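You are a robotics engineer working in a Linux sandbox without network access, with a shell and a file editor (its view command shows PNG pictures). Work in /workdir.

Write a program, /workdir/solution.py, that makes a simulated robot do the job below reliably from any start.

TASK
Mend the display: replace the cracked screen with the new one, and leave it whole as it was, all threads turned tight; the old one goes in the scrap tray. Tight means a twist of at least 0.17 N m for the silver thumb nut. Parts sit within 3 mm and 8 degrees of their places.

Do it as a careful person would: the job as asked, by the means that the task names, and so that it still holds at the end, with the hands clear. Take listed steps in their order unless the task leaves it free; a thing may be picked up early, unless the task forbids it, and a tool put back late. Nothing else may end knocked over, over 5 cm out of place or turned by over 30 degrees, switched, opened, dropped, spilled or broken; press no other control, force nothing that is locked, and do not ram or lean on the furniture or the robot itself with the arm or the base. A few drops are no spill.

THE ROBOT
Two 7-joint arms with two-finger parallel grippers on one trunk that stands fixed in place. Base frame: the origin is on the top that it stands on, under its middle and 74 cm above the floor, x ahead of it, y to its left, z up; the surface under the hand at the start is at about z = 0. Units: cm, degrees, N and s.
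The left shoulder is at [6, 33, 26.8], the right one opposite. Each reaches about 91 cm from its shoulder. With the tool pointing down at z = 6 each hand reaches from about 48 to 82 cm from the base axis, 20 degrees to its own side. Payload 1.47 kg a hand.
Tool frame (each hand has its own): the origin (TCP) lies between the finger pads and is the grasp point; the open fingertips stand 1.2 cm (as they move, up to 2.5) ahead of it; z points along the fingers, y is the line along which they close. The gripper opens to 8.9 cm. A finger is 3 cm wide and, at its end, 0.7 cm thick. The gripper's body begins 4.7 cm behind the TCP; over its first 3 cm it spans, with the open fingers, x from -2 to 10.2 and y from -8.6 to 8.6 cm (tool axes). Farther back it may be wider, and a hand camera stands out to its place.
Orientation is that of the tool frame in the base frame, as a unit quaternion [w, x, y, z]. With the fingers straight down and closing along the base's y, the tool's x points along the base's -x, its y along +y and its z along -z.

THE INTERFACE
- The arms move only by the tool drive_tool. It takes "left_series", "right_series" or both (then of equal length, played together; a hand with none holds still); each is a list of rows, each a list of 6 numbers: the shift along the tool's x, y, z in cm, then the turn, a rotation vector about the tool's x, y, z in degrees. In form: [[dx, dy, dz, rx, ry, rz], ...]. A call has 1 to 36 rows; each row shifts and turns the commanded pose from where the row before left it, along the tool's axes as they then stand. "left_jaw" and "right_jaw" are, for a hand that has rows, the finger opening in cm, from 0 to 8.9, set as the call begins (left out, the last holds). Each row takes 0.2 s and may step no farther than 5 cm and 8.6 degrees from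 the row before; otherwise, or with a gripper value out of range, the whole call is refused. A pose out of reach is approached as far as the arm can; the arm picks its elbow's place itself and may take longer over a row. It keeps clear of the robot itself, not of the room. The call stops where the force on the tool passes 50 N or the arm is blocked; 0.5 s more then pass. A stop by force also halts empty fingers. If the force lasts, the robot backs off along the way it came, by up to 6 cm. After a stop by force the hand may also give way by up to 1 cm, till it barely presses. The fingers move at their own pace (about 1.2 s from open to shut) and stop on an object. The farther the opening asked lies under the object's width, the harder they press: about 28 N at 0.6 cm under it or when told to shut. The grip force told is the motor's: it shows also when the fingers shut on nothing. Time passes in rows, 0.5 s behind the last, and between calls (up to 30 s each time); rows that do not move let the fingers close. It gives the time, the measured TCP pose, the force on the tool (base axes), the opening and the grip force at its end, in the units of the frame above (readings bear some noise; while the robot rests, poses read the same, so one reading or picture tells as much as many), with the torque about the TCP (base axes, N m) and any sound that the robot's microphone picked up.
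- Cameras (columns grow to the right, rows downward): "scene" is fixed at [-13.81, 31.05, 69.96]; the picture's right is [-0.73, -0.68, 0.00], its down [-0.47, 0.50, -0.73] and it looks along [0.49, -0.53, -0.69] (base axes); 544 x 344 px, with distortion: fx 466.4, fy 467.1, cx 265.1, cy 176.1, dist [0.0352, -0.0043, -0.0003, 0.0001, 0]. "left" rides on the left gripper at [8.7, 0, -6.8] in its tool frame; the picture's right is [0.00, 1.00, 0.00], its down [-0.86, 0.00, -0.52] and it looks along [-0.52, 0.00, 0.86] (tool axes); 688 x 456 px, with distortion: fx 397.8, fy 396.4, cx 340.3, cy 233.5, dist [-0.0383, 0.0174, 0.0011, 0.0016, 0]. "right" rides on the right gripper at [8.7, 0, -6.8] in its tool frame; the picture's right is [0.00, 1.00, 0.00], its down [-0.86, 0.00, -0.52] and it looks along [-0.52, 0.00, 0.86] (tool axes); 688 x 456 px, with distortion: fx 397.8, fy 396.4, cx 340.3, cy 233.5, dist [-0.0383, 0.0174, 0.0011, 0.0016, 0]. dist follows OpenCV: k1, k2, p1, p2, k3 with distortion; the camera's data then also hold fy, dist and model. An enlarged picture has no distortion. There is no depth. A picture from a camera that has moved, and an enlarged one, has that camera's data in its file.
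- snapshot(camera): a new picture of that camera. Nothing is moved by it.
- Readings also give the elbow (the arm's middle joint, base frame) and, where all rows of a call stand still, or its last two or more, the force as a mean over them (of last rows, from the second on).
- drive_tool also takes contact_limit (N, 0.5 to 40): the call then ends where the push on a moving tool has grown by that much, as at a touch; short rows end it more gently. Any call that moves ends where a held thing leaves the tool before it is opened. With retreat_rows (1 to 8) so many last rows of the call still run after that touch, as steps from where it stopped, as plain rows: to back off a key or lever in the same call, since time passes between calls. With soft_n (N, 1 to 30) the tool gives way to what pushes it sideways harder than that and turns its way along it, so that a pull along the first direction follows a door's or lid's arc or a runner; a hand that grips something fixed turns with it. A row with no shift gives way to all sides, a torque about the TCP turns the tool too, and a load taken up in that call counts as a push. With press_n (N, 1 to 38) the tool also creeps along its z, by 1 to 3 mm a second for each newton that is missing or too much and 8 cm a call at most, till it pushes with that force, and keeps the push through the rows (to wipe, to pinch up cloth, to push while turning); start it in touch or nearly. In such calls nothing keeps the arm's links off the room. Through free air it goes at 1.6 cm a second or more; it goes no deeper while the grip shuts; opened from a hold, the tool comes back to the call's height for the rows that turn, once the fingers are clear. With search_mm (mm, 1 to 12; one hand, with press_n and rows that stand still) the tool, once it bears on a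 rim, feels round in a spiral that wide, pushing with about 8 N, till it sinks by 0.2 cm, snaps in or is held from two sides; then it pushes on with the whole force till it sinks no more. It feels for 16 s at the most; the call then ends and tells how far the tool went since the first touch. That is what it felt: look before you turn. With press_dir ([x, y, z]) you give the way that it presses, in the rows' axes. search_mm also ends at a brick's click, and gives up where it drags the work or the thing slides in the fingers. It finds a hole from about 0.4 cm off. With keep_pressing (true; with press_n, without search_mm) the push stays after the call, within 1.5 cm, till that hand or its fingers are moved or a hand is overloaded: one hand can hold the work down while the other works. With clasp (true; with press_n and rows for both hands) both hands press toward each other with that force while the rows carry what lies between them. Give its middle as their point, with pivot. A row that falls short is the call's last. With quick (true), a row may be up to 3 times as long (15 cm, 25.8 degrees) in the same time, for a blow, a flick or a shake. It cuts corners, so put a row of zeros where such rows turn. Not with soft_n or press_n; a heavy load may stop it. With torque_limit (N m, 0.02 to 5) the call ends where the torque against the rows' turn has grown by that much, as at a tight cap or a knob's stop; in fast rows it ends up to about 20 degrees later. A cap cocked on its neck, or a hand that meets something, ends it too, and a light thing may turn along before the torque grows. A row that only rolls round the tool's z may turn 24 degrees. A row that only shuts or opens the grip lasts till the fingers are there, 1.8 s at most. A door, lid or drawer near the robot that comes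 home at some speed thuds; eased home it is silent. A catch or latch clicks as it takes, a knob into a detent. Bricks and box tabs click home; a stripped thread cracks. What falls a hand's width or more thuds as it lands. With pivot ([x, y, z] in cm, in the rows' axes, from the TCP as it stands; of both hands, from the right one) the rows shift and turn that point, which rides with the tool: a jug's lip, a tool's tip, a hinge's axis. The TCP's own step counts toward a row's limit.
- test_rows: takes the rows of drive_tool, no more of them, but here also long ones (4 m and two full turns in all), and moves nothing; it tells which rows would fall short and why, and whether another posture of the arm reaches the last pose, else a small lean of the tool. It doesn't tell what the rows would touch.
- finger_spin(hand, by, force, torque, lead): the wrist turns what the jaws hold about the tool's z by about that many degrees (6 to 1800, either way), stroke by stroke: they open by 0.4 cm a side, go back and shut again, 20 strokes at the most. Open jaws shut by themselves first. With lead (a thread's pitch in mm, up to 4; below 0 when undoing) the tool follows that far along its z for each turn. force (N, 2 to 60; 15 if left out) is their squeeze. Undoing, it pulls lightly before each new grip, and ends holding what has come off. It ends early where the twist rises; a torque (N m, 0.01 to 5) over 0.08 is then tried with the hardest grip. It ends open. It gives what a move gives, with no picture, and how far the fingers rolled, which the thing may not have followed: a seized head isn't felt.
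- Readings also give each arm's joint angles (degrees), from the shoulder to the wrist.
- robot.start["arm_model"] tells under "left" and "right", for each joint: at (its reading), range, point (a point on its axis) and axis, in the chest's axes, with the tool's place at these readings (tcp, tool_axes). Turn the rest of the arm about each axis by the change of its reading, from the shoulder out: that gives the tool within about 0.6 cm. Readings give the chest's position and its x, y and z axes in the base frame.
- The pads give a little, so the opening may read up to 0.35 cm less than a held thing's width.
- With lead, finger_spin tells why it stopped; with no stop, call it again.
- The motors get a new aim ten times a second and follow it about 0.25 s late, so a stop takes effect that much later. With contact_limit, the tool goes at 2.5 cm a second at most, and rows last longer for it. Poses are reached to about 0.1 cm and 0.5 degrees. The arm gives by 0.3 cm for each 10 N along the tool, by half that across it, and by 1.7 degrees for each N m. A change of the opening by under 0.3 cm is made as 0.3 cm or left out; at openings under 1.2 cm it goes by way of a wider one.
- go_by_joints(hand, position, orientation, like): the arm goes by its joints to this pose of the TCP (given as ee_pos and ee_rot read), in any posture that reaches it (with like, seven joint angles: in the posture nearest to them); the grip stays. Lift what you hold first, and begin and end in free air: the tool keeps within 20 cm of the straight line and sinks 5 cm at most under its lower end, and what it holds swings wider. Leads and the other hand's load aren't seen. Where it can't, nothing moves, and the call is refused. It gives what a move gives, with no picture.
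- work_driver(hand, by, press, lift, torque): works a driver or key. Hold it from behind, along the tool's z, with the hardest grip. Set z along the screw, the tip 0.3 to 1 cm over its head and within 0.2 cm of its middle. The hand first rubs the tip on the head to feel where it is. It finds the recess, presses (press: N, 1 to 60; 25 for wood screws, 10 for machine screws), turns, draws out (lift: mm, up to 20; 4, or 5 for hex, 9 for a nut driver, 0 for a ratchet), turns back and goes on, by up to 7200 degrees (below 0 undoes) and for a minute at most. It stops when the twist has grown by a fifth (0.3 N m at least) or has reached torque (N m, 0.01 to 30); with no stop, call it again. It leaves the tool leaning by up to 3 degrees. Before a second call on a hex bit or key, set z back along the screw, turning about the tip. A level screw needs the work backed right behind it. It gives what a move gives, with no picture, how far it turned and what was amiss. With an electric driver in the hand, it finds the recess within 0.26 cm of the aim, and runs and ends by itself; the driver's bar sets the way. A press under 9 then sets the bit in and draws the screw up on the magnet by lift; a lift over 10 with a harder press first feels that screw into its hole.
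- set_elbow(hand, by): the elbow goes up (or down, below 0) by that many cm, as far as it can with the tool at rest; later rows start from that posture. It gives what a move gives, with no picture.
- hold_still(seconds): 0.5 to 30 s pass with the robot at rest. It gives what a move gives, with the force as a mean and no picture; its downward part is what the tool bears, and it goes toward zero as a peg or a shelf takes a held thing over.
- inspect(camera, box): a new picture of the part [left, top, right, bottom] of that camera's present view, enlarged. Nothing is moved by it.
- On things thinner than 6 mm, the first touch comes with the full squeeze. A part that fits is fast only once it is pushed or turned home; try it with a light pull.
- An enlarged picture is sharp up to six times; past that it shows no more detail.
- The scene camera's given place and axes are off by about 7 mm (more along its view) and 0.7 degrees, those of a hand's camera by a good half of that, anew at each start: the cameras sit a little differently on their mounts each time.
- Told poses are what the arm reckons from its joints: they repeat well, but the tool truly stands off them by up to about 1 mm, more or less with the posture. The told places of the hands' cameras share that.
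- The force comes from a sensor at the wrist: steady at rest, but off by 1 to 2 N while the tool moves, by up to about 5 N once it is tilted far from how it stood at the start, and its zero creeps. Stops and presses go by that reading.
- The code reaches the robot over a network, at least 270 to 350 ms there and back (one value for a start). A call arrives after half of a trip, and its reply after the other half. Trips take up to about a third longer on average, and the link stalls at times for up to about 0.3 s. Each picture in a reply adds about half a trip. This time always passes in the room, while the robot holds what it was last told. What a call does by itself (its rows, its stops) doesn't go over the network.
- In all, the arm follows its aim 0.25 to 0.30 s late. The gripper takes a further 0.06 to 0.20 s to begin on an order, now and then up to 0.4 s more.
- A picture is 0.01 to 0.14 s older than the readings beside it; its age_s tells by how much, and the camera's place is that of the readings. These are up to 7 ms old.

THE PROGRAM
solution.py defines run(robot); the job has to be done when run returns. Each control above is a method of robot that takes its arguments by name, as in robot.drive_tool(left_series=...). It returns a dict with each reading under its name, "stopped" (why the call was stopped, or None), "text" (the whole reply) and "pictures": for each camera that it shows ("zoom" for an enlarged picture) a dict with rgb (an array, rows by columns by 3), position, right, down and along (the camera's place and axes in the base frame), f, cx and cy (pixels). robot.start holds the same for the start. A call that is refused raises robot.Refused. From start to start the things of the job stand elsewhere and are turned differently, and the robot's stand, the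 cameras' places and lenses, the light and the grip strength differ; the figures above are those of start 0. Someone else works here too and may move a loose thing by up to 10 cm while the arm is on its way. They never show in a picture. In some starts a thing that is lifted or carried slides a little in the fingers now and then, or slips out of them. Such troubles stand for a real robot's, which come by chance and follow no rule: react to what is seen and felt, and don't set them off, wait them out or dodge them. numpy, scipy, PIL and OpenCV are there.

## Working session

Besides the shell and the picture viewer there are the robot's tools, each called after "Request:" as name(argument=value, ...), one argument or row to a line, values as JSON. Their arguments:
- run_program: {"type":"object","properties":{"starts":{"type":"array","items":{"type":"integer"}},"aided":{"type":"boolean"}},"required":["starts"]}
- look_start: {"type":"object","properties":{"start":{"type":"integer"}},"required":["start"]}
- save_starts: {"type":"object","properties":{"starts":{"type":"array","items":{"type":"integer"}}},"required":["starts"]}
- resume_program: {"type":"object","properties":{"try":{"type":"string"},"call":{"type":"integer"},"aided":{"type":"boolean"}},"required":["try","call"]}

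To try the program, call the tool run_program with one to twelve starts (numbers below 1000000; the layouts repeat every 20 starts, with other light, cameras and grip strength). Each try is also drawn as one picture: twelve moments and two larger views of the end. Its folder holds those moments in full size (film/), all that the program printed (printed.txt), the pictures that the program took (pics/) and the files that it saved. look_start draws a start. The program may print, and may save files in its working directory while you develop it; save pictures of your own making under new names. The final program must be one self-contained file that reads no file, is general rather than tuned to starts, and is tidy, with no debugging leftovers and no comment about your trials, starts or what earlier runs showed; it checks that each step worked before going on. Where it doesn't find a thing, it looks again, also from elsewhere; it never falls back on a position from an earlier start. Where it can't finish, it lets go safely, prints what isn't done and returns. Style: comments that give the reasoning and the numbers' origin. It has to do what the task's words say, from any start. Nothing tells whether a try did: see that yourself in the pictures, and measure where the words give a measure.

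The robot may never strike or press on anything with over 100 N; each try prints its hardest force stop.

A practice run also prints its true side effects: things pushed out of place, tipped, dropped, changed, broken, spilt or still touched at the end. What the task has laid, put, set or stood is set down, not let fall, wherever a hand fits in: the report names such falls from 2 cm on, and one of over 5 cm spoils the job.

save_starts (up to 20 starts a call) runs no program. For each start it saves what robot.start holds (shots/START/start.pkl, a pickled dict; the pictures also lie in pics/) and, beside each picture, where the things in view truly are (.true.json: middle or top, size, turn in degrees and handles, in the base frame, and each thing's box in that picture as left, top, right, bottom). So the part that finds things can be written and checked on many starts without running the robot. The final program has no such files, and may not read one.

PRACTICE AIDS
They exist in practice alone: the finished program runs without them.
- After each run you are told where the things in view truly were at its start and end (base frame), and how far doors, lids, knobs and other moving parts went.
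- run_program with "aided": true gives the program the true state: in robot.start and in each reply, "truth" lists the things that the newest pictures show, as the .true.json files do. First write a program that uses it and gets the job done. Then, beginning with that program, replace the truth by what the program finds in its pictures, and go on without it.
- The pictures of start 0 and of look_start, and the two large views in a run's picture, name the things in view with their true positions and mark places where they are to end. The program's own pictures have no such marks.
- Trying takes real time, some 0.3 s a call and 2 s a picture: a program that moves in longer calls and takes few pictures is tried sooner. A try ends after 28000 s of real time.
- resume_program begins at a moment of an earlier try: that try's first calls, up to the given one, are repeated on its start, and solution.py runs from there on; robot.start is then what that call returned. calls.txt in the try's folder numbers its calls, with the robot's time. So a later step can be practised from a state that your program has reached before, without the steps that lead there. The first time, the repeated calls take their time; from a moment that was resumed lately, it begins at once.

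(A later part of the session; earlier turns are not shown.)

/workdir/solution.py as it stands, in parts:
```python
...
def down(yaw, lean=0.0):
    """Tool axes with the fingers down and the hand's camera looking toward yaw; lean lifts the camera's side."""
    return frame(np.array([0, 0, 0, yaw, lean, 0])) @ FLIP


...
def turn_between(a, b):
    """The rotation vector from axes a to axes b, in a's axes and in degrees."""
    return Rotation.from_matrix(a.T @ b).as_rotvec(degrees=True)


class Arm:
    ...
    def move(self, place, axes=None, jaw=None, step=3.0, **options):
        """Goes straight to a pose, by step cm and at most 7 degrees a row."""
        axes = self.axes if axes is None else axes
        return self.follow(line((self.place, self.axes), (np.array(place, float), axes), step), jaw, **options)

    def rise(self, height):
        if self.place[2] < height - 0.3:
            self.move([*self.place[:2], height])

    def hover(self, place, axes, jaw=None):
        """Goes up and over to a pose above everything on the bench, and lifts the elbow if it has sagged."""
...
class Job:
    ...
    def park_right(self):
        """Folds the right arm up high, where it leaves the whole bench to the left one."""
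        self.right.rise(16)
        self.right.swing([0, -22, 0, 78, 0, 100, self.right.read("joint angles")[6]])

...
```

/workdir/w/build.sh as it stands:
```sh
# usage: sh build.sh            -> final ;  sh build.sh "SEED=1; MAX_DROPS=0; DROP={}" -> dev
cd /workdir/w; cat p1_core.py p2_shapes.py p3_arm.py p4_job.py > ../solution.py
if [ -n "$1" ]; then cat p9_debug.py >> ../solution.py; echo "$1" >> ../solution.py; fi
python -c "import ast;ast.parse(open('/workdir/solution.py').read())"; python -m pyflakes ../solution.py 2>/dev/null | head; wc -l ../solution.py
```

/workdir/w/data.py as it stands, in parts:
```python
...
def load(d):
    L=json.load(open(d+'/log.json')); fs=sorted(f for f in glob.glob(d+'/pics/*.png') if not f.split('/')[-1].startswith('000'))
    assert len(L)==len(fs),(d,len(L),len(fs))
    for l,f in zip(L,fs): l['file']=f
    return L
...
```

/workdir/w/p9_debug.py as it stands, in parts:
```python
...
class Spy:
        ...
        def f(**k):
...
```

```bash
cd /workdir/w; cat p1_core.py; cat resume.py rec.txt t18.py t15.py st.py ev.sh
```

```text
import contextlib
import itertools
import re

import cv2
import numpy as np
from scipy.optimize import least_squares
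from scipy.spatial.transform import Rotation

UP = np.array([0.0, 0.0, 1.0])


# ---------------------------------------------------------------- poses

def frame(pose):
    """Axes (as columns) of one or many poses [x, y, z, yaw, pitch, roll]."""
    pose = np.asarray(pose)
    angles = np.radians(np.moveaxis(pose[..., 3:], -1, 0))
    (ca, cb, cc), (sa, sb, sc) = np.cos(angles), np.sin(angles)
    cells = [ca * cb, ca * sb * sc - sa * cc, ca * sb * cc + sa * sc,
             sa * cb, sa * sb * sc + ca * cc, sa * sb * cc - ca * sc,
             -sb, cb * sc, cb * cc]
    return np.stack(cells, -1).reshape(pose.shape[:-1] + (3, 3))


def pose_of(place, axes):
    return np.r_[place, Rotation.from_matrix(axes).as_euler("ZYX", degrees=True)]


def flat(x, y, z, yaw):
    return np.array([x, y, z, yaw, 0.0, 0.0])


def shifted(pose, by):
    """The pose changed by [along, across, up, yaw, pitch, roll]; by may hold many changes."""
    by = np.asarray(by, float)
    if by.shape[-1] < 6:
        by = np.r_[by, np.zeros(6 - len(by))]
    c, s = np.cos(np.radians(pose[3])), np.sin(np.radians(pose[3]))
    out = pose + by
    out[..., 0] = pose[0] + c * by[..., 0] - s * by[..., 1]
    out[..., 1] = pose[1] + s * by[..., 0] + c * by[..., 1]
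    return out


def to_base(pose, points):
    return np.asarray(points, float) @ frame(pose).T + pose[:3]


def to_own(pose, points):
    return (np.asarray(points, float) - pose[:3]) @ frame(pose)


def tilt(pose):
    return np.degrees(np.arccos(np.clip(frame(pose)[2, 2], -1, 1)))


def wrap(angle, period=360.0):
    return (angle + period / 2) % period - period / 2


def apart(a, b):
    return float(np.hypot(a[0] - b[0], a[1] - b[1]))


def fingertip(opening):
    """How far the fingertips stand ahead of the TCP. The fingers swing on 5.5 cm links:
    1.28 cm when open, 2.6 cm when shut, as felt against the table."""
    return np.sqrt(5.5 ** 2 - (opening / 2 - 0.9) ** 2) - 2.92


# ---------------------------------------------------------------- shapes

TABLE, DARK, LIGHT, WARM, GREENISH, PLAIN = range(6)


class Shape:
    """A thing as the camera knows it: points on its edges and patches of its colours.
    Its origin is the middle of its underside and its x runs along its length.
    A match of at least sure counts as the thing; clutter in its place stays below that."""

    def __init__(self, length, width, height, sure):
        self.size = np.array([length, width, height])
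        self.sure = sure
        self.edges = np.zeros((0, 7))     # x, y, z, outward x, outward y, wall, shade
        self.patches = np.zeros((0, 4))   # x, y, z, colour class

    def _add(self, xy, outward, z, wall, shade):
        rest = np.tile([wall, shade], (len(xy), 1))
        self.edges = np.vstack([self.edges, np.c_[xy, np.full(len(xy), z), outward, rest]])
        return self

    def box(self, x0, x1, y0, y1, z, wall=0.0, shade=0, hollow=False, sides="xXyY", count=24):
        """A rectangle at height z, with count points a side. A wall of that depth hangs from it,
        whose foot is the outline when it faces the camera. Shade is 1 where the outward side
        is known to be the brighter and -1 where it is the darker."""
        for side in sides:
            lo, hi = (y0, y1) if side in "xX" else (x0, x1)
            run = np.linspace(lo, hi, count + 2)[1:-1]
            at = np.full(len(run), {"x": x0, "X": x1, "y": y0, "Y": y1}[side])
            sign = (1 if side.isupper() else -1) * (-1 if hollow else 1)
            xy, outward = (np.c_[at, run], [sign, 0]) if side in "xX" else (np.c_[run, at], [0, sign])
            self._add(xy, np.tile(outward, (len(run), 1)), z, wall, shade)
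        return self

    def ring(self, x, radius, z, wall=0.0, shade=0, count=12):
        turn = np.arange(count) * 2 * np.pi / count
        outward = np.c_[np.cos(turn), np.sin(turn)]
        return self._add(outward * radius + [x, 0], outward, z, wall, shade)

    def paint(self, colour, xs, ys, z):
        self.patches = np.vstack([self.patches, [(x, y, z, colour) for x in xs for y in ys]])
        return self

    def outline(self, eye, pick=slice(None)):
        """Edge points and the directions of their edges as seen from eye (own axes, one or many)."""
        edges = self.edges[pick]
        outward = np.c_[edges[:, 3:5], np.zeros(len(edges))]
        facing = eye @ outward.T > (edges[:, :3] * outward).sum(1)
        return edges[:, :3] - (facing * edges[:, 5])[..., None] * UP, np.cross(UP, outward)


# ---------------------------------------------------------------- pictures

class View:
    """One picture of a hand camera, undistorted, with the fingers masked out."""

    BINS = 8

    def __init__(self, picture, tcp, tool, opening, lens):
        self.lens = lens
        self.focal = np.array([picture["f"], picture.get("fy", picture["f"])])
        self.centre = np.array([picture["cx"], picture["cy"]])
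        matrix = np.array([[self.focal[0], 0, self.centre[0]], [0, self.focal[1], self.centre[1]], [0, 0, 1]])
        dist = np.array(picture.get("dist", np.zeros(5)), float)
        rgb = np.asarray(picture["rgb"], np.float32)
        self.rgb = cv2.undistort(rgb, matrix, dist)
        self.told_place = np.array(picture["position"], float)
        told_axes = np.array([picture["right"], picture["down"], picture["along"]]).T
        self.told_axes = Rotation.from_matrix(told_axes).as_matrix()
        clear = (cv2.undistort(np.ones(rgb.shape[:2], np.float32), matrix, dist) > 0.99).astype(np.uint8)
        tip = fingertip(opening)
        for side in (-1, 1):
            # A finger is 3 cm wide and 0.7 cm thick at its end and thickens toward its links.
            corners = [(x, side * (opening / 2 + y), z) for x in (-1.5, 1.5)
                       for y, z in ((0, tip - 0.1), (0.6, tip - 0.1), (0, -4.5), (1.4, -4.5), (1.0, tip - 2.0))]
            pixels = self.project(tcp + np.array(corners) @ tool.T)
            cv2.fillConvexPoly(clear, cv2.convexHull(np.int32(np.round(pixels))), 0)
        self.clear = cv2.erode(clear, np.ones((5, 5), np.uint8), borderValue=0)
        self.smooth = cv2.GaussianBlur(self.rgb, (0, 0), 0.8)
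        self._maps = {}

    def camera(self, error=None):
        """True place and axes: the told ones, corrected by the mount's error."""
        error = self.lens.error if error is None else error
        turn = Rotation.from_rotvec(np.radians(error[3:])).as_matrix()
        return self.told_place + self.told_axes @ error[:3], self.told_axes @ turn

    def project(self, points, error=None):
        place, axes = self.camera(error)
        seen = (points - place) @ axes
        return seen[..., :2] / np.maximum(seen[..., 2:], 0.5) * self.focal + self.centre

    @staticmethod
    def sample(image, pixels):
        pixels = np.asarray(pixels, np.float32)
        grid = pixels if pixels.ndim == 3 else pixels[None]
        found = cv2.remap(image, grid, None, cv2.INTER_LINEAR)
        return found if pixels.ndim == 3 else found[0]

    def colours(self):
        """Per pixel and colour class, how much the pixel looks like it, from 0 to 1."""
        tone, level = tone_and_level(cv2.GaussianBlur(self.rgb, (0, 0), 1.5))
        off = np.linalg.norm(tone - self.lens.table_tone, axis=-1) / np.linalg.norm(self.lens.table_tone)
        table = np.clip((0.6 - off) / 0.3, 0, 1)
        warm = np.clip((tone[..., 0] - 0.15) / 0.25, 0, 1)
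        dark = np.clip((1.05 - level / self.lens.table_level) / 0.35, 0, 1)
        rest = (1 - table) * (1 - warm)
        # The window makes whatever lies behind it 2 to 6 % greener; the circuit board is far greener.
        # Greys are 0.47 warmer than the table, and the cream jig and rack turn greener beyond that.
        warmer, green = np.moveaxis(tone - self.lens.table_tone, -1, 0)
        green = green - 0.4 * np.maximum(warmer - 0.47, 0)
        greenish = np.clip((green - 0.004) / 0.02, 0, 1) * (green < 0.15)
        return np.float32([table, rest * dark, rest * (1 - dark), warm, greenish, 1 - greenish])

    def edge_strength(self):
        """Per direction, a soft 0..1 measure of an edge; 4 grey levels a pixel count half,
        which is well over the grain and under the clear window's faint outline."""
        soft = cv2.GaussianBlur(self.rgb, (0, 0), 1.2)
        gx, gy = (cv2.Sobel(soft, cv2.CV_32F, *d, scale=1 / 8) for d in ((1, 0), (0, 1)))
        xx, yy, xy = (gx * gx).sum(-1), (gy * gy).sum(-1), (gx * gy).sum(-1)
        power = np.hypot(xx - yy, 2 * xy)
        angle = np.arctan2(2 * xy, xx - yy) / 2
        ridge = power >= 0.55 * cv2.dilate(power, np.ones((3, 3), np.uint8))
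        strength = power / (power + 4.0 ** 2) * ridge * self.clear
        return np.float32([strength * np.clip(1.6 - np.abs(wrap(angle - k * np.pi / self.BINS, np.pi))
                                              * self.BINS / np.pi, 0, 1) for k in range(self.BINS)])

    def maps(self, reach):
        """Edge and colour maps that forgive a miss of about reach pixels, stacked for lookups."""
        reach = int(np.clip(round(reach), 1, 24))
        if not self._maps:
            self._maps[0] = self.edge_strength(), self.colours()
        if reach not in self._maps:
            edges, colours = self._maps[0]
            disc = cv2.getStructuringElement(cv2.MORPH_ELLIPSE, (reach // 2 * 2 + 1,) * 2)
            layers = [cv2.GaussianBlur(cv2.dilate(e, disc), (0, 0), 0.3 + reach / 3) for e in edges]
            layers += [cv2.GaussianBlur(c, (0, 0), reach / 2) for c in colours]
            # What is hidden or out of the picture speaks neither for nor against a pose.
            self._maps = {0: self._maps[0], reach: np.where(self.clear, np.float32(layers), np.float32(0.35))}
        return self._maps[reach]

    def score(self, shape, poses, slack):
        """How well each of many poses matches, when edges may be missed by about slack cm."""
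        place, axes = self.camera()
        maps = self.maps(slack * self.focal[0] / np.linalg.norm(np.median(poses[:, :3], 0) - place))
        rows, columns = maps.shape[1:]
        pick = np.linspace(0, len(shape.edges) - 1, min(len(shape.edges), 72)).astype(int)

        def look_up(seen, layer):
            depth = np.maximum(seen[..., 2], 0.5)
            u = np.clip(seen[..., 0] / depth * self.focal[0] + self.centre[0] + 0.5, 0, columns - 1)
            v = np.clip(seen[..., 1] / depth * self.focal[1] + self.centre[1] + 0.5, 0, rows - 1)
            return maps[layer, v.astype(np.int32), u.astype(np.int32)].mean(1)

        scores = []
        for batch in np.array_split(poses, len(poses) // 2000 + 1):
            own = frame(batch)
            turn = np.float32(own.transpose(0, 2, 1) @ axes)
            origin = np.float32((batch[:, :3] - place) @ axes)[:, None]
            points, run = shape.outline(((place - batch[:, :3])[:, None] @ own)[:, 0], pick)
            seen, run = np.float32(points) @ turn + origin, np.float32(run) @ turn
            du, dv = (run[..., k] * seen[..., 2] - seen[..., k] * run[..., 2] for k in (0, 1))
            layer = np.rint(np.arctan2(du, -dv) * (self.BINS / np.pi)).astype(np.int32) % self.BINS
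            score = look_up(seen, layer)
            if len(shape.patches):
                seen = np.float32(shape.patches[:, :3]) @ turn + origin
                score = 0.6 * score + 0.4 * look_up(seen, self.BINS + shape.patches[:, 3].astype(int))
            scores.append(score)
        return np.concatenate(scores)

    def colour_match(self, shape, pose):
        """For each of the shape's colour patches that can be seen, how well it has its colour."""
        pixels = self.project(to_base(pose, shape.patches[:, :3]))
        maps = self.maps(3)[self.BINS:]
        found = [self.sample(maps[int(colour)], [pixel])[0] for pixel, colour in zip(pixels, shape.patches[:, 3])]
        return np.array(found)[self.sample(self.clear, pixels) > 0]

    def match(self, shape, pose, reach, error=None):
        """Seeks each edge point of the shape across its edge, up to reach pixels off. Gives the
        visible points (own axes), where they were seen, the directions sought in and a weight."""
        points, run = shape.outline(to_own(pose, self.camera(error)[0]))
        at, ahead, beside = (self.project(to_base(pose, points + 0.01 * d), error) for d in (0, run, np.cross(run, UP)))
        run = (ahead - at) / np.maximum(np.linalg.norm(ahead - at, axis=1, keepdims=True), 1e-9)
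        across = np.c_[-run[:, 1], run[:, 0]]
        across *= np.where(((beside - at) * across).sum(1, keepdims=True) < 0, -1, 1)
        steps = np.arange(-reach - 1.0, reach + 1.1, 0.5)
        line = at[:, None] + steps[:, None] * across[:, None]
        profile = sum(self.sample(self.smooth, line + k * run[:, None]) for k in (-1.5, 0, 1.5)) / 3
        slope = profile[:, 2:] - profile[:, :-2]
        shade = shape.edges[:, 6:7]
        strength = np.linalg.norm(slope, axis=2) * (shade * slope.sum(2) >= 0)
        before, peak, after = strength[:, :-2], strength[:, 1:-1], strength[:, 2:]
        offsets = steps[2:-2]
        is_peak = (peak >= before) & (peak > after) & (peak > 2.5)
        best = np.argmax(is_peak * np.sqrt(peak) * np.exp(-(offsets / reach) ** 2), 1)
        before, peak, after, is_peak = (a[np.arange(len(best)), best] for a in (before, peak, after, is_peak))
        offset = offsets[best] + 0.25 * (before - after) / np.minimum(before - 2 * peak + after, -1e-6)
        visible = self.sample(self.clear, at) > 0
        weight = is_peak * peak / (peak + 4.0)
        return points[visible], (at + offset[:, None] * across)[visible], across[visible], weight[visible]


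def tone_and_level(rgb):
    """Hue and saturation as two numbers that shade hardly changes, and the grey level."""
    level = rgb.mean(-1)
    tone = np.stack([rgb[..., 0] - rgb[..., 2], rgb[..., 1] - (rgb[..., 0] + rgb[..., 2]) / 2], -1)
    return tone / (level[..., None] + 20), level


class Lens:
    """What is learnt about one hand camera: its mount's error and how the table looks in it."""

    def __init__(self):
        self.error = np.zeros(6)
        self.table_tone = None
        self.table_level = None

    def learn_table(self, view):
        """The table fills most of a picture from above, so its colour is the commonest."""
        tone, level = tone_and_level(view.smooth[view.clear > 0][::7])
        counts, xs, ys = np.histogram2d(tone[:, 0], tone[:, 1], 40, [[-1.5, 1.5]] * 2)
        counts[18:22, 18:22] = 0    # greys: the leaflet, the floor and the robot
        i, j = np.unravel_index(np.argmax(cv2.blur(counts, (3, 3))), counts.shape)
        near = np.linalg.norm(tone - [xs[i:i + 2].mean(), ys[j:j + 2].mean()], axis=1) < 0.15
        self.table_tone, self.table_level = np.median(tone[near], 0), np.median(level[near])


# ---------------------------------------------------------------- finding things

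def search(views, shape, guess, spread, settle=None):
    """The best matching pose within guess +- spread: random poses, then ever finer rounds about
    the best of them. settle gives many poses their heights and tells which of them can be."""
    rng = np.random.default_rng(0)
    spread = np.array(spread, float)
    length, width, _ = shape.size
    # The change of each number that moves the outline by about 1 cm.
    unit = np.array([1, 1, 1.5, np.degrees(2 / length), np.degrees(3 / length), np.degrees(3 / width)])
    slack = float(np.clip((spread / unit).max() / 3, 0.1, 0.5))
    count = int(np.clip(3 * np.prod(1 + 2 * spread / unit / slack), 1500, 500000))
    changes = rng.uniform(-1, 1, (count, 6)) * spread
    while True:
        poses = shifted(guess, changes)
        if settle is not None:
            poses[:, 2], keep = settle(poses)
            poses, changes = poses[keep], changes[keep]
        if not len(poses):
            return None
        order = np.argsort(-sum(view.score(shape, poses, slack) for view in views))
        if slack < 0.07:
            return poses[order[0]]
        best = changes[order[:int(np.clip(len(order) / 40, 40, 2500))]]
        noise = rng.normal(size=(16, len(best), 6)) * unit * slack * 0.45
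        noise[0] = 0
        changes = np.clip(best + noise, -spread, spread).reshape(-1, 6)
        slack *= 0.6


def refine(views, shape, pose, spread, lens=None):
    """Fits the pose to the edges in the views to a fraction of a pixel; with lens, that camera's
    mount too. Gives the pose and the share of the outline that was seen where it should be."""
    spreads = np.r_[spread, np.full(6, 0.4 if lens else 0)]
    free = spreads > 0

    def unpack(x):
        change = np.zeros(12)
        change[free] = x
        return shifted(pose, change[:6]), lens.error + change[6:] if lens else None

    def misses(x, matches):
        at, error = unpack(x)
        return np.concatenate([((view.project(to_base(at, points), error) - seen) * across).sum(1)
                               for view, (points, seen, across, _) in zip(views, matches)])

    x = np.zeros(free.sum())
    prior = np.diag(spreads[free] ** -2.0)
    for reach in (4, 3, 2, 2):
        at, error = unpack(x)
        matches = [view.match(shape, at, reach, error) for view in views]
        weight = np.concatenate([found[3] for found in matches])
        for _ in range(3):
            miss = misses(x, matches)
            slopes = np.array([(misses(x + 1e-3 * e, matches) - miss) / 1e-3 for e in np.eye(len(x))])
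            trust = weight / (1 + (miss / (0.35 * reach)) ** 2) ** 2
            x -= np.linalg.solve((slopes * trust) @ slopes.T + prior, (slopes * trust) @ miss + prior @ x)
    hits = np.sum((weight > 0) & (np.abs(misses(x, matches)) < 1.5))
    at, error = unpack(x)
    if lens:
        lens.error = error
    # A thing that is more than half hidden can't get a full share.
    return at, hits / max(len(weight), 0.5 * len(shape.edges) * len(views))


def locate(views, shape, guess, spread, settle=None):
    """Pose of a thing within guess +- spread, and from 0 to 1 how well edges and colours match."""
    pose = search(views, shape, guess, spread, settle)
    if pose is None:
        return guess, 0.0
    pose, share = refine(views, shape, pose, spread)
    if not len(shape.patches):
        return pose, share
    colours = np.concatenate([view.colour_match(shape, pose) for view in views])
    return pose, np.sqrt(share * colours.sum() / max(len(colours), 1))
# usage: python resume.py RUN state_index "python code using job, arm, part"  -> writes solution.py, prints the call to resume from
import sys, json, pickle, subprocess, numpy as np
name, i, code = sys.argv[1], int(sys.argv[2]), sys.argv[3]
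j = json.load(open(f'/workdir/runs/{name}/log2.json')); st = j['states'][i]
start = pickle.load(open(f'/workdir/shots/{int(name.split("start")[1]) % 20}/start.pkl', 'rb'))
def plain(x): return {k: plain(v) for k, v in x.items()} if isinstance(x, dict) else np.asarray(x).tolist()
keep = {k: plain(start[k]) for k in ('arm_model', 'chest axes', 'chest position')}
subprocess.run(['sh', '/workdir/w/build.sh', 'SEED=1; MAX_DROPS=0; DROP={}'])
open('/workdir/solution.py', 'a').write(f'''
ST, LENS, KEEP, CODE = {st!r}, {j['lens']!r}, {keep!r}, {code!r}
def run(robot):
    RNG[0] = np.random.default_rng(0); CALLS[0] = ST['call']
    spy = Spy(robot); spy.start = {{**KEEP, **robot.start}}
    if 'left_ee_pos' not in spy.start: spy.start = {{**KEEP, **robot.hold_still(seconds=0.5)}}
    job = Job(spy)
    for a in (job.left, job.right):
        e, t, l = LENS[a.hand]; a.lens.error = np.array(e); a.lens.table_tone = np.array(t) if t else None; a.lens.table_level = l
    for k in ('display', 'jig', 'rack', 'tray'): setattr(job, k, np.array(ST[k]))
    mk = lambda name, shape, seat, stud=0.0: Part(name, shape, np.array(ST['poses'][name]), seat, stud)
    job.nuts = [mk("first nut", NUT, 4.2, -STUD_X), mk("second nut", NUT, 4.2, STUD_X)]
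    job.bezel, job.window, job.old, job.new = mk("bezel", BEZEL, 3.4), mk("window", WINDOW, 3.0), mk("cracked screen", SCREEN, 2.2), mk("new screen", SCREEN, 2.2)
    job.parts = [*job.nuts, job.bezel, job.window, job.old, job.new]
    job.parking = {{p: np.array(ST['parking'][p.name]) for p in job.parts if p.name in ST.get('parking', {{}})}} or {{n: shifted(job.display, [n.seat[0], -8, 0]) for n in job.nuts}}
    job.leaflet = np.array(ST.get('leaflet', [job.display[0] + 17.5] * 2000))
    job.slot_turned = ST.get('slot_turned', False); job.attempt = 1
    part = next(p for p in job.parts if p.name == ST['part']); arm = getattr(job, ST['hand'])
    try: exec(CODE, dict(globals(), job=job, arm=arm, part=part, robot=robot))
    except Exception: traceback.print_exc(file=sys.stdout)
    json.dump(dict(log=LOG, states=STATES, lens=LENS), open('log2.json', 'w')); print(' ' * 3100 + '.')
''')
print('resume', name, st['call'], st['part'])
arm.rise(HOVER)
goal = job.parking[part]
def step(arm, part):
    if not job.attempt: raise Trouble('resumed')
    job.take(arm, part, goal); job.set_down(arm, part, goal); job.confirm(arm, part, goal); print('RECOVERED')
job.overview = None
_p = job.persist
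job.persist(step, arm, part)
exec(open('/workdir/w/t15.py').read().split("if __name__")[0])
cases=[a.split(':') for a in sys.argv[1:]]
for name,i in cases:
    r=Run(name); j,part,n=r.state(int(i)); key={'new screen':'new','cracked screen':'cracked'}.get(part.name,part.name)
    t=[t for k in range(3) for t in r.log[n+k]['truth'] or [] if key in t['name'] and 'centre' in t][0]
    views=[r.view(k) for k in range(n,n+3)]; t0=time.time()
    found=[locate(views,part.shape,*pl) for pl in j.whereabouts(part,False)]
    print(name,i,part.name,t['centre'],t['yaw'],t['tilt'],'%.0fs'%(time.time()-t0))
    for p,q in found: print('    ',p,'q%.2f'%q,'OK'*int(np.linalg.norm(to_base(p,[0,0,part.height/2])-t['centre'])<0.4),flush=True)
exec(open('/workdir/w/dev2.py').read())
def true_pose(views, t, shape):
    best=None
    for k in range(0,360,15):
        ax=np.array([np.cos(np.radians(k)),np.sin(np.radians(k)),0])
        R=Rotation.from_rotvec(ax*t['tilt'],degrees=True).as_matrix()
        # yaw so that the x axis heads along t['yaw']
        ys=np.arange(-180,180,0.5); c=[abs(wrap(pose_of([0,0,0],R@frame(flat(0,0,0,y)))[3]-t['yaw']-180)) for y in ys[::4]]
        A=R@frame(flat(0,0,0,ys[::4][int(np.argmin(c))]))
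        p=pose_of(np.array(t['centre'])-A[:,2]*shape.size[2]/2,A)
        s=sum(v.score(shape,p[None],0.2)[0] for v in views)
        if best is None or s>best[0]: best=(s,p)
        if t['tilt']==0: break
    return refine(views,shape,best[1],[.15,.15,.15,2,3,3])
def parts(views,shape,p):
    out=[]
    for v in views:
        px=v.project(to_base(p,shape.patches[:,:3])); m=v.maps(3)[v.BINS:]
        f=np.array([v.sample(m[int(c)],[q])[0] for q,c in zip(px,shape.patches[:,3])]); ok=v.sample(v.clear,px)>0
        out.append([f[ok&(shape.patches[:,3]==c)].mean() if (ok&(shape.patches[:,3]==c)).any() else np.nan for c in (GREENISH,PLAIN)])
    return np.array(out).T
if __name__=='__main__':
  for d in sorted(glob.glob('/workdir/runs/03[0-5]_start*')):
    name=os.path.basename(d)
    try: r=Run(name)
    except Exception as e: continue
    for i,s in enumerate(r.states):
        if s['part']!='window': continue
        j,part,n=r.state(i); t=[t for t in r.log[n]['truth'] or [] if 'window' in t['name']]
        if not t: continue
        views=[r.view(k) for k in range(n,n+3)]
        p,share=true_pose(views,t[0],WINDOW); g=parts(views,WINDOW,p)
        f,fs=refine(views,WINDOW,shifted(j.display,[0,0,2.7]),[.3,.3,.3,2,3,6]); gf=parts(views,WINDOW,f)
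        print(name,i,np.round(p,1),'share %.2f'%share,'G',g[0],'P',g[1],'| seat %.2f'%fs,'G',gf[0],'P',gf[1])
import json,sys
for r in sys.argv[1:]:
    print(r,[(i,s['call'],s['part']) for i,s in enumerate(json.load(open(f'/workdir/runs/{r}/log2.json'))['states'])])
for d in "$@"; do echo "== $d"; grep -E "DROPPED|trying again|SOUGHT|Stopped|mended|does not look|Trace|Error|REFUSED|real |stand_up|drag|way_out" /workdir/runs/$d/printed.txt | sed -e 's/  */ /g' -e 's/; trying again//' | cut -c1-150; done
```

```bash
cd /workdir/runs; grep -v '^ *\.*$' 045_start2/printed.txt | cut -c1-260 | head -70
```

```text
window: resumed; trying again
    #3 seek WINDOW [ 28.02 -19.05   3.    89.92   0.     0.  ] q0.60 16s
    #3 seek WINDOW [ 27.68 -19.03   2.76  90.08   0.03  -8.96] q0.61 6s
    #3 seek WINDOW [ 23.64 -16.01   1.78  89.94   0.03 -39.52] q0.74 14s
    #7 seek WINDOW [ 23.61 -16.     1.75  90.03  -0.04 -39.02] q0.80 6s
  t370 c141 SOUGHT window EST [ 23.48 -16.     1.91] yaw 90 tilt 39 TRUE [23.6, -16.0, 1.9] yaw -90.0 tilt 39
    way_out [-4.5 -0.   0. ]
  t404 c149 drag window 
window: there was no room for the fingers; trying again
    !! t407 c152 left hand out of reach, approached as far as the arm can: row 2 (row 2: the arm would meet the other arm; short by 0.9 cm and 2.0 degrees)
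    !! t408 c153 left hand out of reach, approached as far as the arm can: row 1 (row 1: the arm would meet the other arm; short by 0.3 cm and 6.0 degrees)
    !! t410 c154 left hand out of reach, approached as far as the arm can: row 1 (row 1: the arm would meet the other arm; short by 0.2 cm and 7.0 degrees)
    !! t411 c155 left hand out of reach, approached as far as the arm can: row 1 (row 1: the arm would meet the other arm; short by 0.2 cm and 7.0 degrees)
    !! t412 c156 left hand out of reach, approached as far as the arm can: row 1 (row 1: the arm would meet the other arm; short by 2.5 cm and 2.0 degrees)
    !! t413 c157 left hand out of reach, approached as far as the arm can: row 1 (row 1: the arm would meet the other arm; short by 0.9 cm and 7.0 degrees)
    !! t414 c158 left hand out of reach, approached as far as the arm can: row 1 (row 1: the arm would meet the other arm; short by 0.5 cm and 7.0 degrees)
    !! t415 c159 left hand out of reach, approached as far as the arm can: row 1 (row 1: the arm would meet the other arm; short by 0.4 cm and 7.0 degrees)
    !! t416 c160 left hand out of reach, approached as far as the arm can: row 1 (row 1: the arm would meet the other arm; short by 0.2 cm and 4.0 degrees)
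    !! t417 c161 left hand out of reach, approached as far as the arm can: row 1 (row 1: the arm would meet the other arm; short by 0.1 cm and 7.0 degrees)
    !! t418 c162 left hand out of reach, approached as far as the arm can: row 1 (row 1: the arm would meet the other arm; short by 0.1 cm and 7.0 degrees)
    !! t420 c163 left hand out of reach, approached as far as the arm can: row 1 (row 1: the arm would meet the other arm; short by 0.1 cm and 7.0 degrees)
  t420 c163 SOUGHT window EST [ 19.11 -16.     1.95] yaw 90 tilt 0 TRUE [23.6, -16.0, 1.9] yaw -90.0 tilt 39
Traceback (most recent call last):
  File "solution.py", line 1629, in run
    try: exec(CODE, dict(globals(), job=job, arm=arm, part=part, robot=robot))
         ~~~~^^^^^^^^^^^^^^^^^^^^^^^^^^^^^^^^^^^^^^^^^^^^^^^^^^^^^^^^^^^^^^^^^
  File "<string>", line 8, in <module>
  File "solution.py", line 850, in persist
    self.seek(arm, part)
    ~~~~~~~~~^^^^^^^^^^^
  File "solution.py", line 1543, in seek
    try: _seek(s, arm, part)
         ~~~~~^^^^^^^^^^^^^^
  File "solution.py", line 1107, in seek
    raise GiveUp(f"the {part.name} was not found")
<run_path>.GiveUp: the window was not found
```

```bash
cd /workdir/runs; grep -v '^ *\.*$' 044_start17/printed.txt | grep -v "^    #" | cut -c1-260 | head -90; ls 044_start17 044_start17/film
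```

```text
window: resumed; trying again
  t542 c219 SOUGHT window EST [ 27.   -10.25   1.95] yaw 92 tilt 41 TRUE [27.1, -10.2, 2.0] yaw -88.0 tilt 40
    way_out [5.   0.17 0.  ]
  t579 c229 drag window 
window: there was no room for the fingers; trying again
  t731 c276 SOUGHT window EST [30.18 -9.99  0.13] yaw 90 tilt 2 TRUE [30.2, -9.9, 0.2] yaw -90.0 tilt 0
  t781 c295 SOUGHT second nut EST [33.59 -8.7   0.76] yaw 90 tilt 0 TRUE [33.7, -8.6, 0.8] yaw 22.0 tilt 0
    way_out [ -0. -11.   0.]
  t826 c304 drag window 
window: there was no room for the fingers; trying again
  t988 c361 SOUGHT window EST [ 30.29 -20.81   0.2 ] yaw 91 tilt 0 TRUE [30.4, -20.7, 0.2] yaw -89.0 tilt 0
  t1135 c417 SOUGHT first nut EST [ 24.44 -20.24   3.23] yaw 173 tilt 99 TRUE [31.1, -27.9, 0.8] yaw 20.0 tilt 0
window: the fingers did not close on it; trying again
  t1227 c452 SOUGHT window EST [ 30.29 -20.82   0.2 ] yaw 90 tilt 0 TRUE [30.4, -20.7, 0.2] yaw -89.0 tilt 0
    !! t1237 c454 left hand out of reach, approached as far as the arm can: row 10 (row 10: the arm would meet the other arm; short by 0.7 cm and 7.0 degrees)
    !! t1313 c485 left hand out of reach, approached as far as the arm can: row 23 (row 23: the arm would meet the other arm; short by 0.7 cm and 7.0 degrees)
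    !! t1347 c495 left hand out of reach, approached as far as the arm can: row 15 (row 15: the arm would meet the other arm; short by 1.0 cm and 7.0 degrees)
    !! t1348 c496 left hand out of reach, approached as far as the arm can: row 1 (row 1: the arm would meet the other arm; short by 2.9 cm and 3.0 degrees)
    !! t1350 c497 left hand out of reach, approached as far as the arm can: row 1 (row 1: the arm would meet the other arm; short by 1.9 cm and 7.0 degrees)
    !! t1351 c498 left hand out of reach, approached as far as the arm can: row 1 (row 1: the arm would meet the other arm; short by 0.8 cm and 7.0 degrees)
  t1369 c510 SOUGHT first nut EST [ 23.88 -20.14   3.89] yaw 3 tilt 86 TRUE [31.1, -27.9, 0.8] yaw 20.0 tilt 0
window: the fingers did not close on it; trying again
  t1445 c538 SOUGHT window EST [ 30.29 -20.84   0.2 ] yaw 90 tilt 0 TRUE [30.4, -20.8, 0.2] yaw -89.0 tilt 0
    !! t1454 c540 left hand out of reach, approached as far as the arm can: row 9 (row 9: the arm would meet the other arm; short by 0.7 cm and 7.0 degrees)
    !! t1530 c572 left hand out of reach, approached as far as the arm can: row 22 (row 22: the arm would meet the other arm; short by 0.4 cm and 5.0 degrees)
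    !! t1561 c582 left hand out of reach, approached as far as the arm can: row 14 (row 14: the arm would meet the other arm; short by 0.4 cm and 3.0 degrees)
    !! t1562 c583 left hand out of reach, approached as far as the arm can: row 1 (row 1: the arm would meet the other arm; short by 2.4 cm and 3.0 degrees)
    !! t1563 c584 left hand out of reach, approached as far as the arm can: row 1 (row 1: the arm would meet the other arm; short by 2.0 cm and 7.0 degrees)
    !! t1564 c585 left hand out of reach, approached as far as the arm can: row 1 (row 1: the arm would meet the other arm; short by 0.9 cm and 7.0 degrees)
  t1583 c597 SOUGHT first nut EST [ 26.46 -15.65   2.19] yaw -99 tilt 118 TRUE [33.7, -8.6, 0.8] yaw 22.0 tilt 0
window: the fingers did not close on it; trying again
  t1657 c625 SOUGHT window EST [ 30.32 -20.85   0.2 ] yaw 90 tilt 0 TRUE [30.4, -20.8, 0.2] yaw -89.0 tilt 0
  t1843 c696 SOUGHT first nut EST [ 22.36 -20.03   3.92] yaw -180 tilt 79 TRUE [31.1, -27.9, 0.8] yaw 20.0 tilt 0
window: the fingers did not close on it; trying again
  t2007 c750 SOUGHT window EST [ 30.32 -20.84   0.2 ] yaw 90 tilt 0 TRUE [30.4, -20.8, 0.2] yaw -89.0 tilt 0
    !! t2016 c752 left hand out of reach, approached as far as the arm can: row 7 (row 7: the arm would meet the other arm; short by 0.5 cm and 5.0 degrees)
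    !! t2068 c773 left hand out of reach, approached as far as the arm can: row 9 (row 9: the arm would meet the other arm; short by 0.4 cm and 5.0 degrees)
    !! t2070 c774 left hand out of reach, approached as far as the arm can: row 1 (row 1: the arm would meet the other arm; short by 1.3 cm and 7.0 degrees)
    !! t2071 c775 left hand out of reach, approached as far as the arm can: row 1 (row 1: the arm would meet the robot's body; short by 2.6 cm and 0.0 degrees)
    !! t2072 c776 left hand out of reach, approached as far as the arm can: row 1 (row 1: the arm would meet the other arm; short by 1.2 cm and 6.0 degrees)
    !! t2073 c777 left hand out of reach, approached as far as the arm can: row 1 (row 1: the arm would meet the other arm; short by 0.6 cm and 6.0 degrees)
    !! t2074 c778 left hand out of reach, approached as far as the arm can: row 1 (row 1: the arm would meet the other arm; short by 1.5 cm and 6.0 degrees)
    !! t2100 c784 left hand out of reach, approached as far as the arm can: row 13 (row 13: the arm would meet the other arm; short by 0.7 cm and 6.0 degrees)
    !! t2101 c785 left hand out of reach, approached as far as the arm can: row 1 (row 1: the arm would meet the other arm; short by 2.5 cm and 5.0 degrees)
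    !! t2102 c786 left hand out of reach, approached as far as the arm can: row 1 (row 1: the arm would meet the other arm; short by 2.5 cm and 6.0 degrees)
    !! t2104 c787 left hand out of reach, approached as far as the arm can: row 1 (row 1: the arm would meet the other arm; short by 0.9 cm and 6.0 degrees)
    !! t2135 c800 left hand out of reach, approached as far as the arm can: row 26 (row 26: the arm would meet the other arm; short by 0.1 cm and 3.0 degrees)
    REFUSED go_by_joints it found no way there; nothing moved
  t2135 c801 SOUGHT first nut EST [ 22.36 -20.03   3.92] yaw -180 tilt 79 TRUE [31.1, -27.9, 0.8] yaw 20.0 tilt 0
Traceback (most recent call last):
  File "solution.py", line 1629, in run
    try: exec(CODE, dict(globals(), job=job, arm=arm, part=part, robot=robot))
         ~~~~^^^^^^^^^^^^^^^^^^^^^^^^^^^^^^^^^^^^^^^^^^^^^^^^^^^^^^^^^^^^^^^^^
  File "<string>", line 8, in <module>
  File "solution.py", line 851, in persist
    self.check_nuts_near(arm, part)
    ~~~~~~~~~~~~~~~~~~~~^^^^^^^^^^^
  File "solution.py", line 1116, in check_nuts_near
    self.seek(arm, nut)
    ~~~~~~~~~^^^^^^^^^^
  File "solution.py", line 1543, in seek
    try: _seek(s, arm, part)
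         ~~~~~^^^^^^^^^^^^^^
  File "solution.py", line 1093, in seek
    views = self.look_round(arm, part.pose, height)
  File "solution.py", line 1084, in look_round
    return arm.look_round(point, height, (-20, 35, 90) if ahead else (20, 90, 145, 200))
           ~~~~~~~~~~~~~~^^^^^^^^^^^^^^^^^^^^^^^^^^^^^^^^^^^^^^^^^^^^^^^^^^^^^^^^^^^^^^^
  File "solution.py", line 637, in look_round
    self.hover(places[0], axes, 8.9)
    ~~~~~~~~~~^^^^^^^^^^^^^^^^^^^^^^
  File "solution.py", line 626, in hover
    self.swing(joints, place, axes)
    ~~~~~~~~~~^^^^^^^^^^^^^^^^^^^^^
  File "solution.py", line 572, in swing
    self.reply = self.robot.go_by_joints(
                 ~~~~~~~~~~~~~~~~~~~~~~~^
  File "solution.py", line 1585, in f
    try: r = getattr(s._r, n)(**k)
             ~~~~~~~~~~~~~~~~^^^^^
Refused: it found no way there; nothing moved
044_start17:
calls.txt
film
film.png
log2.json
pics
printed.txt
solution.py

044_start17/film:
00_476s.png
01_560s.png
02_666s.png
03_743s.png
04_834s.png
05_1006s.png
06_1117s.png
07_1347s.png
08_1511s.png
09_1676s.png
10_1958s.png
11_2135s.png
```

```bash
cd /workdir/runs; ls 045_start2/film 045_start2/pics | head -40; sed -n 140,166p 045_start2/calls.txt | cut -c1-260; cat /workdir/w/kin.py
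```

```text
045_start2/film:
00_0s.png
01_21s.png
02_53s.png
03_74s.png
04_98s.png
05_130s.png
06_154s.png
07_198s.png
08_234s.png
09_273s.png
10_358s.png
11_420s.png

045_start2/pics:
156_left.json
156_left.png
159_left.json
159_left.png
162_left.json
162_left.png
165_left.json
165_left.png
169_left.json
169_left.png
171_left.json
171_left.png
174_left.json
174_left.png
176_left.json
176_left.png
140 370.2 s drive_tool
141 370.6 s snapshot
142 384.7 s drive_tool
143 386.1 s go_by_joints
144 387.4 s drive_tool
145 390.1 s drive_tool
146 391.4 s drive_tool
147 399.4 s drive_tool
148 402.1 s drive_tool
149 403.8 s drive_tool
150 404.9 s drive_tool
151 405.9 s drive_tool
152 407.2 s drive_tool
153 408.3 s drive_tool
154 409.5 s drive_tool
155 410.6 s drive_tool
156 411.7 s drive_tool
157 412.8 s drive_tool
158 413.9 s drive_tool
159 415.1 s drive_tool
160 416.3 s drive_tool
161 417.4 s drive_tool
162 418.5 s drive_tool
163 419.6 s drive_tool
import numpy as np, pickle
from scipy.spatial.transform import Rotation as Rot
from scipy.optimize import least_squares
np.set_printoptions(precision=2,suppress=True,linewidth=200)
class Kin:
    def __init__(s,m,chest=(0,0,26.8)):
        s.at=np.array(m['at']); s.P=np.array(m['point'])+chest; s.A=np.array(m['axis']); s.A/=np.linalg.norm(s.A,axis=1)[:,None]
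        s.tcp=np.array(m['tcp'])+chest; s.R=np.array(m['tool_axes']).T; s.range=np.array(m['range'])
    def fk(s,q):
        R=np.eye(3); t=np.zeros(3); pts=[]; ax=[]
        for i in range(7):
            pts.append(R@s.P[i]+t); ax.append(R@s.A[i])
            r=Rot.from_rotvec(s.A[i]*np.radians(q[i]-s.at[i])).as_matrix()
            t=t+R@(s.P[i]-r@s.P[i]); R=R@r
        return R@s.tcp+t,R@s.R,np.array(pts),np.array(ax)
    def ik(s,p,R,q0,w=None,fix=None):
        def f(q):
            a,b,_,_=s.fk(q)
            r=[a-p,np.degrees(Rot.from_matrix(b@R.T).as_rotvec())]
            if fix is not None: r.append([q[fix[0]]-fix[1]])
            return np.concatenate(r)
        o=least_squares(f,np.clip(q0,s.range[:,0]+.1,s.range[:,1]-.1),bounds=(s.range[:,0],s.range[:,1]))
        return o.x,np.abs(o.fun).max()
DOWN=np.diag([-1.,1,-1])
def down(yaw=0,pitch=0,roll=0):
    return Rot.from_euler('z',yaw,degrees=True).as_matrix()@DOWN@Rot.from_euler('yx',[pitch,roll],degrees=True).as_matrix()
if __name__=='__main__':
    st=pickle.load(open('shots/8/start.pkl','rb'))
    k=Kin(st['arm_model']['right'])
    p,R,pts,ax=k.fk([43,-52,-26,181,-26,51,134]); print(p,pts)
    for name,p,yaw in (('case8',[23,-24,4.6],90),('tray1',[26.5,-34,2.7],180),('tray8',[26.5,-44,2.7],180),('case1',[23,-14,4.6],90)):
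        print(name)
        q=np.array([0,-30,0,175,0,40,0.])
        for j3 in (0,30,60,90,110,130,150):
            q,e=k.ik(np.array(p,float),down(yaw),q,fix=(2,j3)); print('  ',q.round(0),round(e,2),'elbow',k.fk(q)[2][3],'wrist',k.fk(q)[2][5])
    k=Kin(st['arm_model']['left'])
    for p in ([23,-29.6,7],[23,-29.6,16],[23,-8.4,7],[20.5,5.5,3.6],[32,5.5,3.6],[14,-10,3],[26.5,-34,2.7]):
      for yaw in (90,):
        q,e=k.ik(np.array(p,float),down(yaw),np.array([60,20,0,100,0,60,0.]),fix=(2,0)); print(p,yaw,q.round(0),round(e,2),'elbow',k.fk(q)[2][3],'wrist',k.fk(q)[2][5])
    for s in range(20):
        st=pickle.load(open(f'shots/{s}/start.pkl','rb'))
        c=st['pictures']['left']; R=Rot.from_quat(np.roll(st['left_ee_rot'],-1)).as_matrix()
        print(s,st['left_joint angles'],st['right_joint angles'],st['right_elbow'],R.T@(c['position']-st['left_ee_pos']),(R.T@c['along'])*100,c['f'],c['cx'],c['cy'])
```

View /workdir/runs/045_start2/film.png

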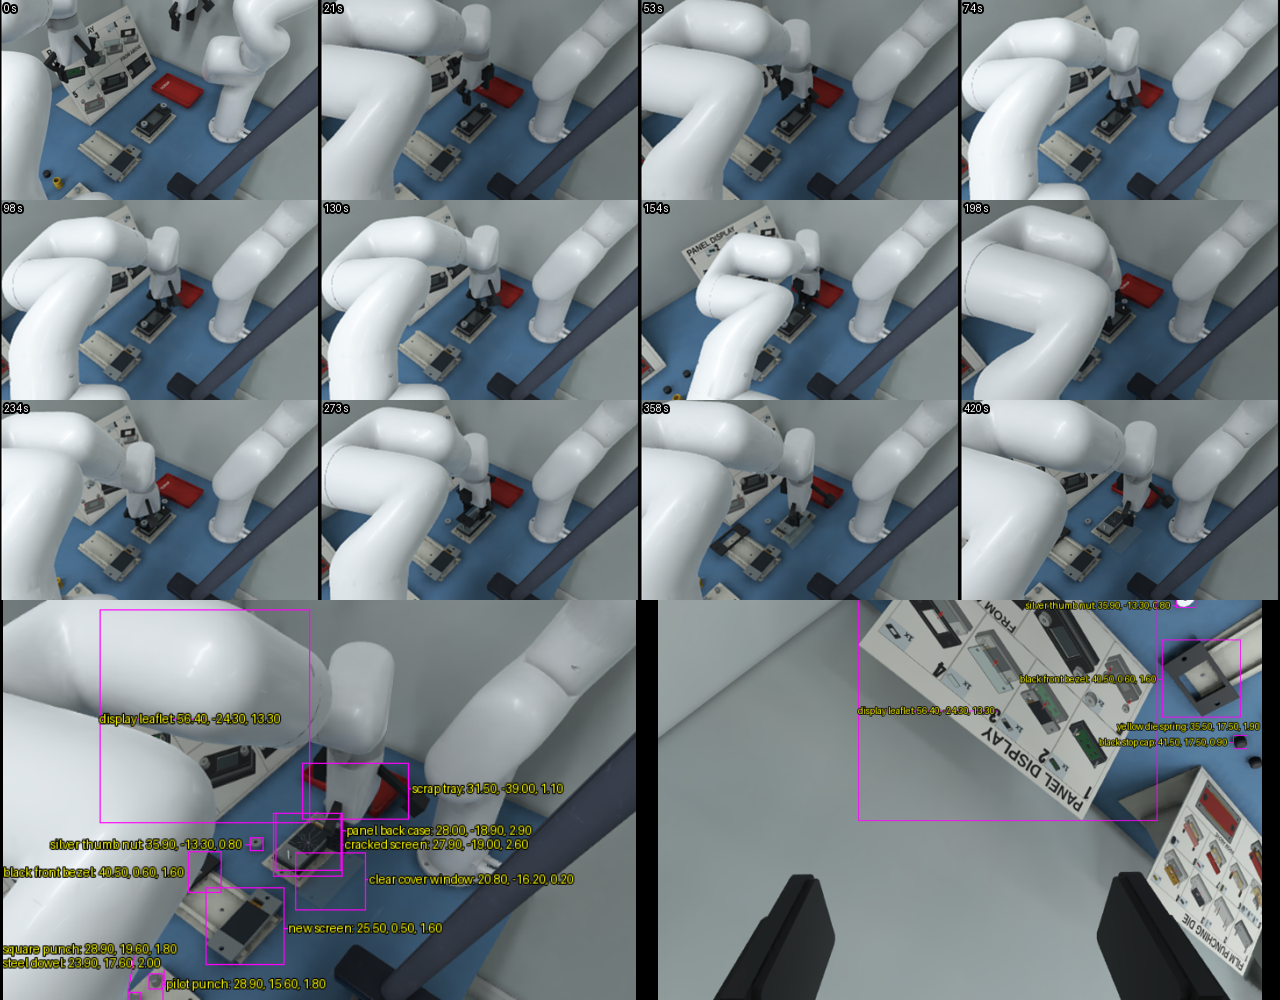

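```bash
cd /workdir/runs; grep -E "grip window" 0[2-4]*/printed.txt | awk '{print}' | sed -e 's/  */ /g' | awk -F'[][]' '{split($2,a," "); if (a[3]>2.0) print}' | cut -c1-150 | head -40; cd ../w; python st.py 044_start17; python - <<'E'
import json
j=json.load(open('/workdir/runs/044_start17/log2.json'))
for i,l in enumerate(j['log']):
    if 'recogn' in l['tag']: print(i,l['tag'],l['call'],l['p'],l['w'],[(f[0],[round(x,2) for x in f[1]],round(f[2],2)) for f in l['found']])
E
```

```text
027_start15/printed.txt: t592 c240 grip window [0.04 0. 2.24] h91 F[1.9 0.8 1.4] w5.66
035_start3/printed.txt: t685 c265 grip window [-1.49 0. 2.39] h77 l0 F[0.4 0.1 0.5] w5.60
044_start17 [(0, 199, 'window'), (1, 230, 'window'), (2, 279, 'second nut'), (3, 305, 'window'), (4, 364, 'first nut'), (5, 426, 'window'), (6, 453, 'first nut'), (7, 520, 'window'), (8, 539, 'first nut'), (9, 607, 'window'), (10, 626, 'first nut'), (11, 706, 'window'), (12, 751, 'first nut')]
8 recognise<check_nuts_near 222 [30.82, -8.69, 12.01] 8.87 [('NUT', [30.86, -8.69, 0.0, 89.35, 0.0, 0.0], 1.0)]
29 recognise<check_nuts_near 279 [30.85, -8.65, 12.01] 8.87 [('NUT', [31.95, -8.66, 0.0, 89.35, 0.0, 0.0], 0.17)]
56 recognise<check_nuts_near 364 [30.72, -19.81, 12.04] 8.87 [('NUT', [29.71, -19.48, 0.0, 89.6, 0.0, 0.0], 0.05)]
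76 recognise<check_unmoved 419 [30.32, -25.26, 12.01] 6.29 [('WINDOW', [30.32, -20.79, 0.0, 90.56, 0.0, 0.0], 0.67)]
77 recognise<check_unmoved 421 [30.36, -25.29, 4.46] 6.29 [('WINDOW', [30.33, -21.49, 0.0, 90.64, 0.0, 0.0], 0.58)]
105 recognise<check_unmoved 513 [30.34, -25.28, 11.92] 6.29 [('WINDOW', [30.32, -20.84, 0.0, 90.22, 0.0, 0.0], 0.69)]
106 recognise<check_unmoved 515 [30.31, -25.35, 4.45] 6.29 [('WINDOW', [30.34, -21.45, 0.0, 90.28, 0.0, 0.0], 0.55)]
131 recognise<check_unmoved 600 [30.28, -23.78, 11.93] 6.29 [('WINDOW', [30.3, -20.86, 0.0, 90.33, 0.0, 0.0], 0.7)]
132 recognise<check_unmoved 602 [30.33, -23.87, 4.34] 6.29 [('WINDOW', [30.31, -20.87, 0.0, 90.53, 0.0, 0.0], 0.59)]
163 recognise<check_unmoved 699 [30.29, -23.86, 12.02] 6.29 [('WINDOW', [30.34, -20.85, 0.0, 90.24, 0.0, 0.0], 0.68)]
164 recognise<check_unmoved 701 [30.32, -23.81, 4.35] 6.29 [('WINDOW', [30.34, -20.86, 0.0, 90.49, 0.0, 0.0], 0.61)]
```

```bash
cd /workdir/w; sh build.sh >/dev/null; cat >> ../solution.py <<'E'

def run(robot):
    import pickle
    job = Job(robot); job.park_right(); arm = job.left
    arm.rise(35); arm.move([30, arm.place[1], 35], down(90)); arm.hover([30, -8, 12], down(90), 8.9)
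    out = []
    for z in (4, 12, 20):
      for yaw in (-40, 0, 20, 45, 70, 90, 145, 200, 270):
        for ang in (0, 25, 50, 75):
            d = np.array([np.cos(np.radians(ang)), np.sin(np.radians(ang)), 0]); base = np.array([6, -33, z])
            far = base + 30 * d
            poses = [(np.array([30, -5, 12.]), down(90 + k * (yaw - 90) / 3)) for k in (1, 2, 3)]
            poses += [(np.array([30, -5, z]), down(yaw))] + [(far - k * d, down(yaw)) for k in range(0, 22)]
            ps = [(arm.place, arm.axes)] + poses
            rows = [np.r_[a.T @ (q - p), turn_between(a, b)].tolist() for (p, a), (q, b) in zip(ps, ps[1:])]
            t = robot.test_rows(left_series=rows)['text']
            out.append((z, yaw, ang, t))
            if len(out) < 4: print(t)
    pickle.dump(out, open('tr.pkl', 'wb'))
    print(' ' * 3100 + '.')
E
```

```text
(no output)
```

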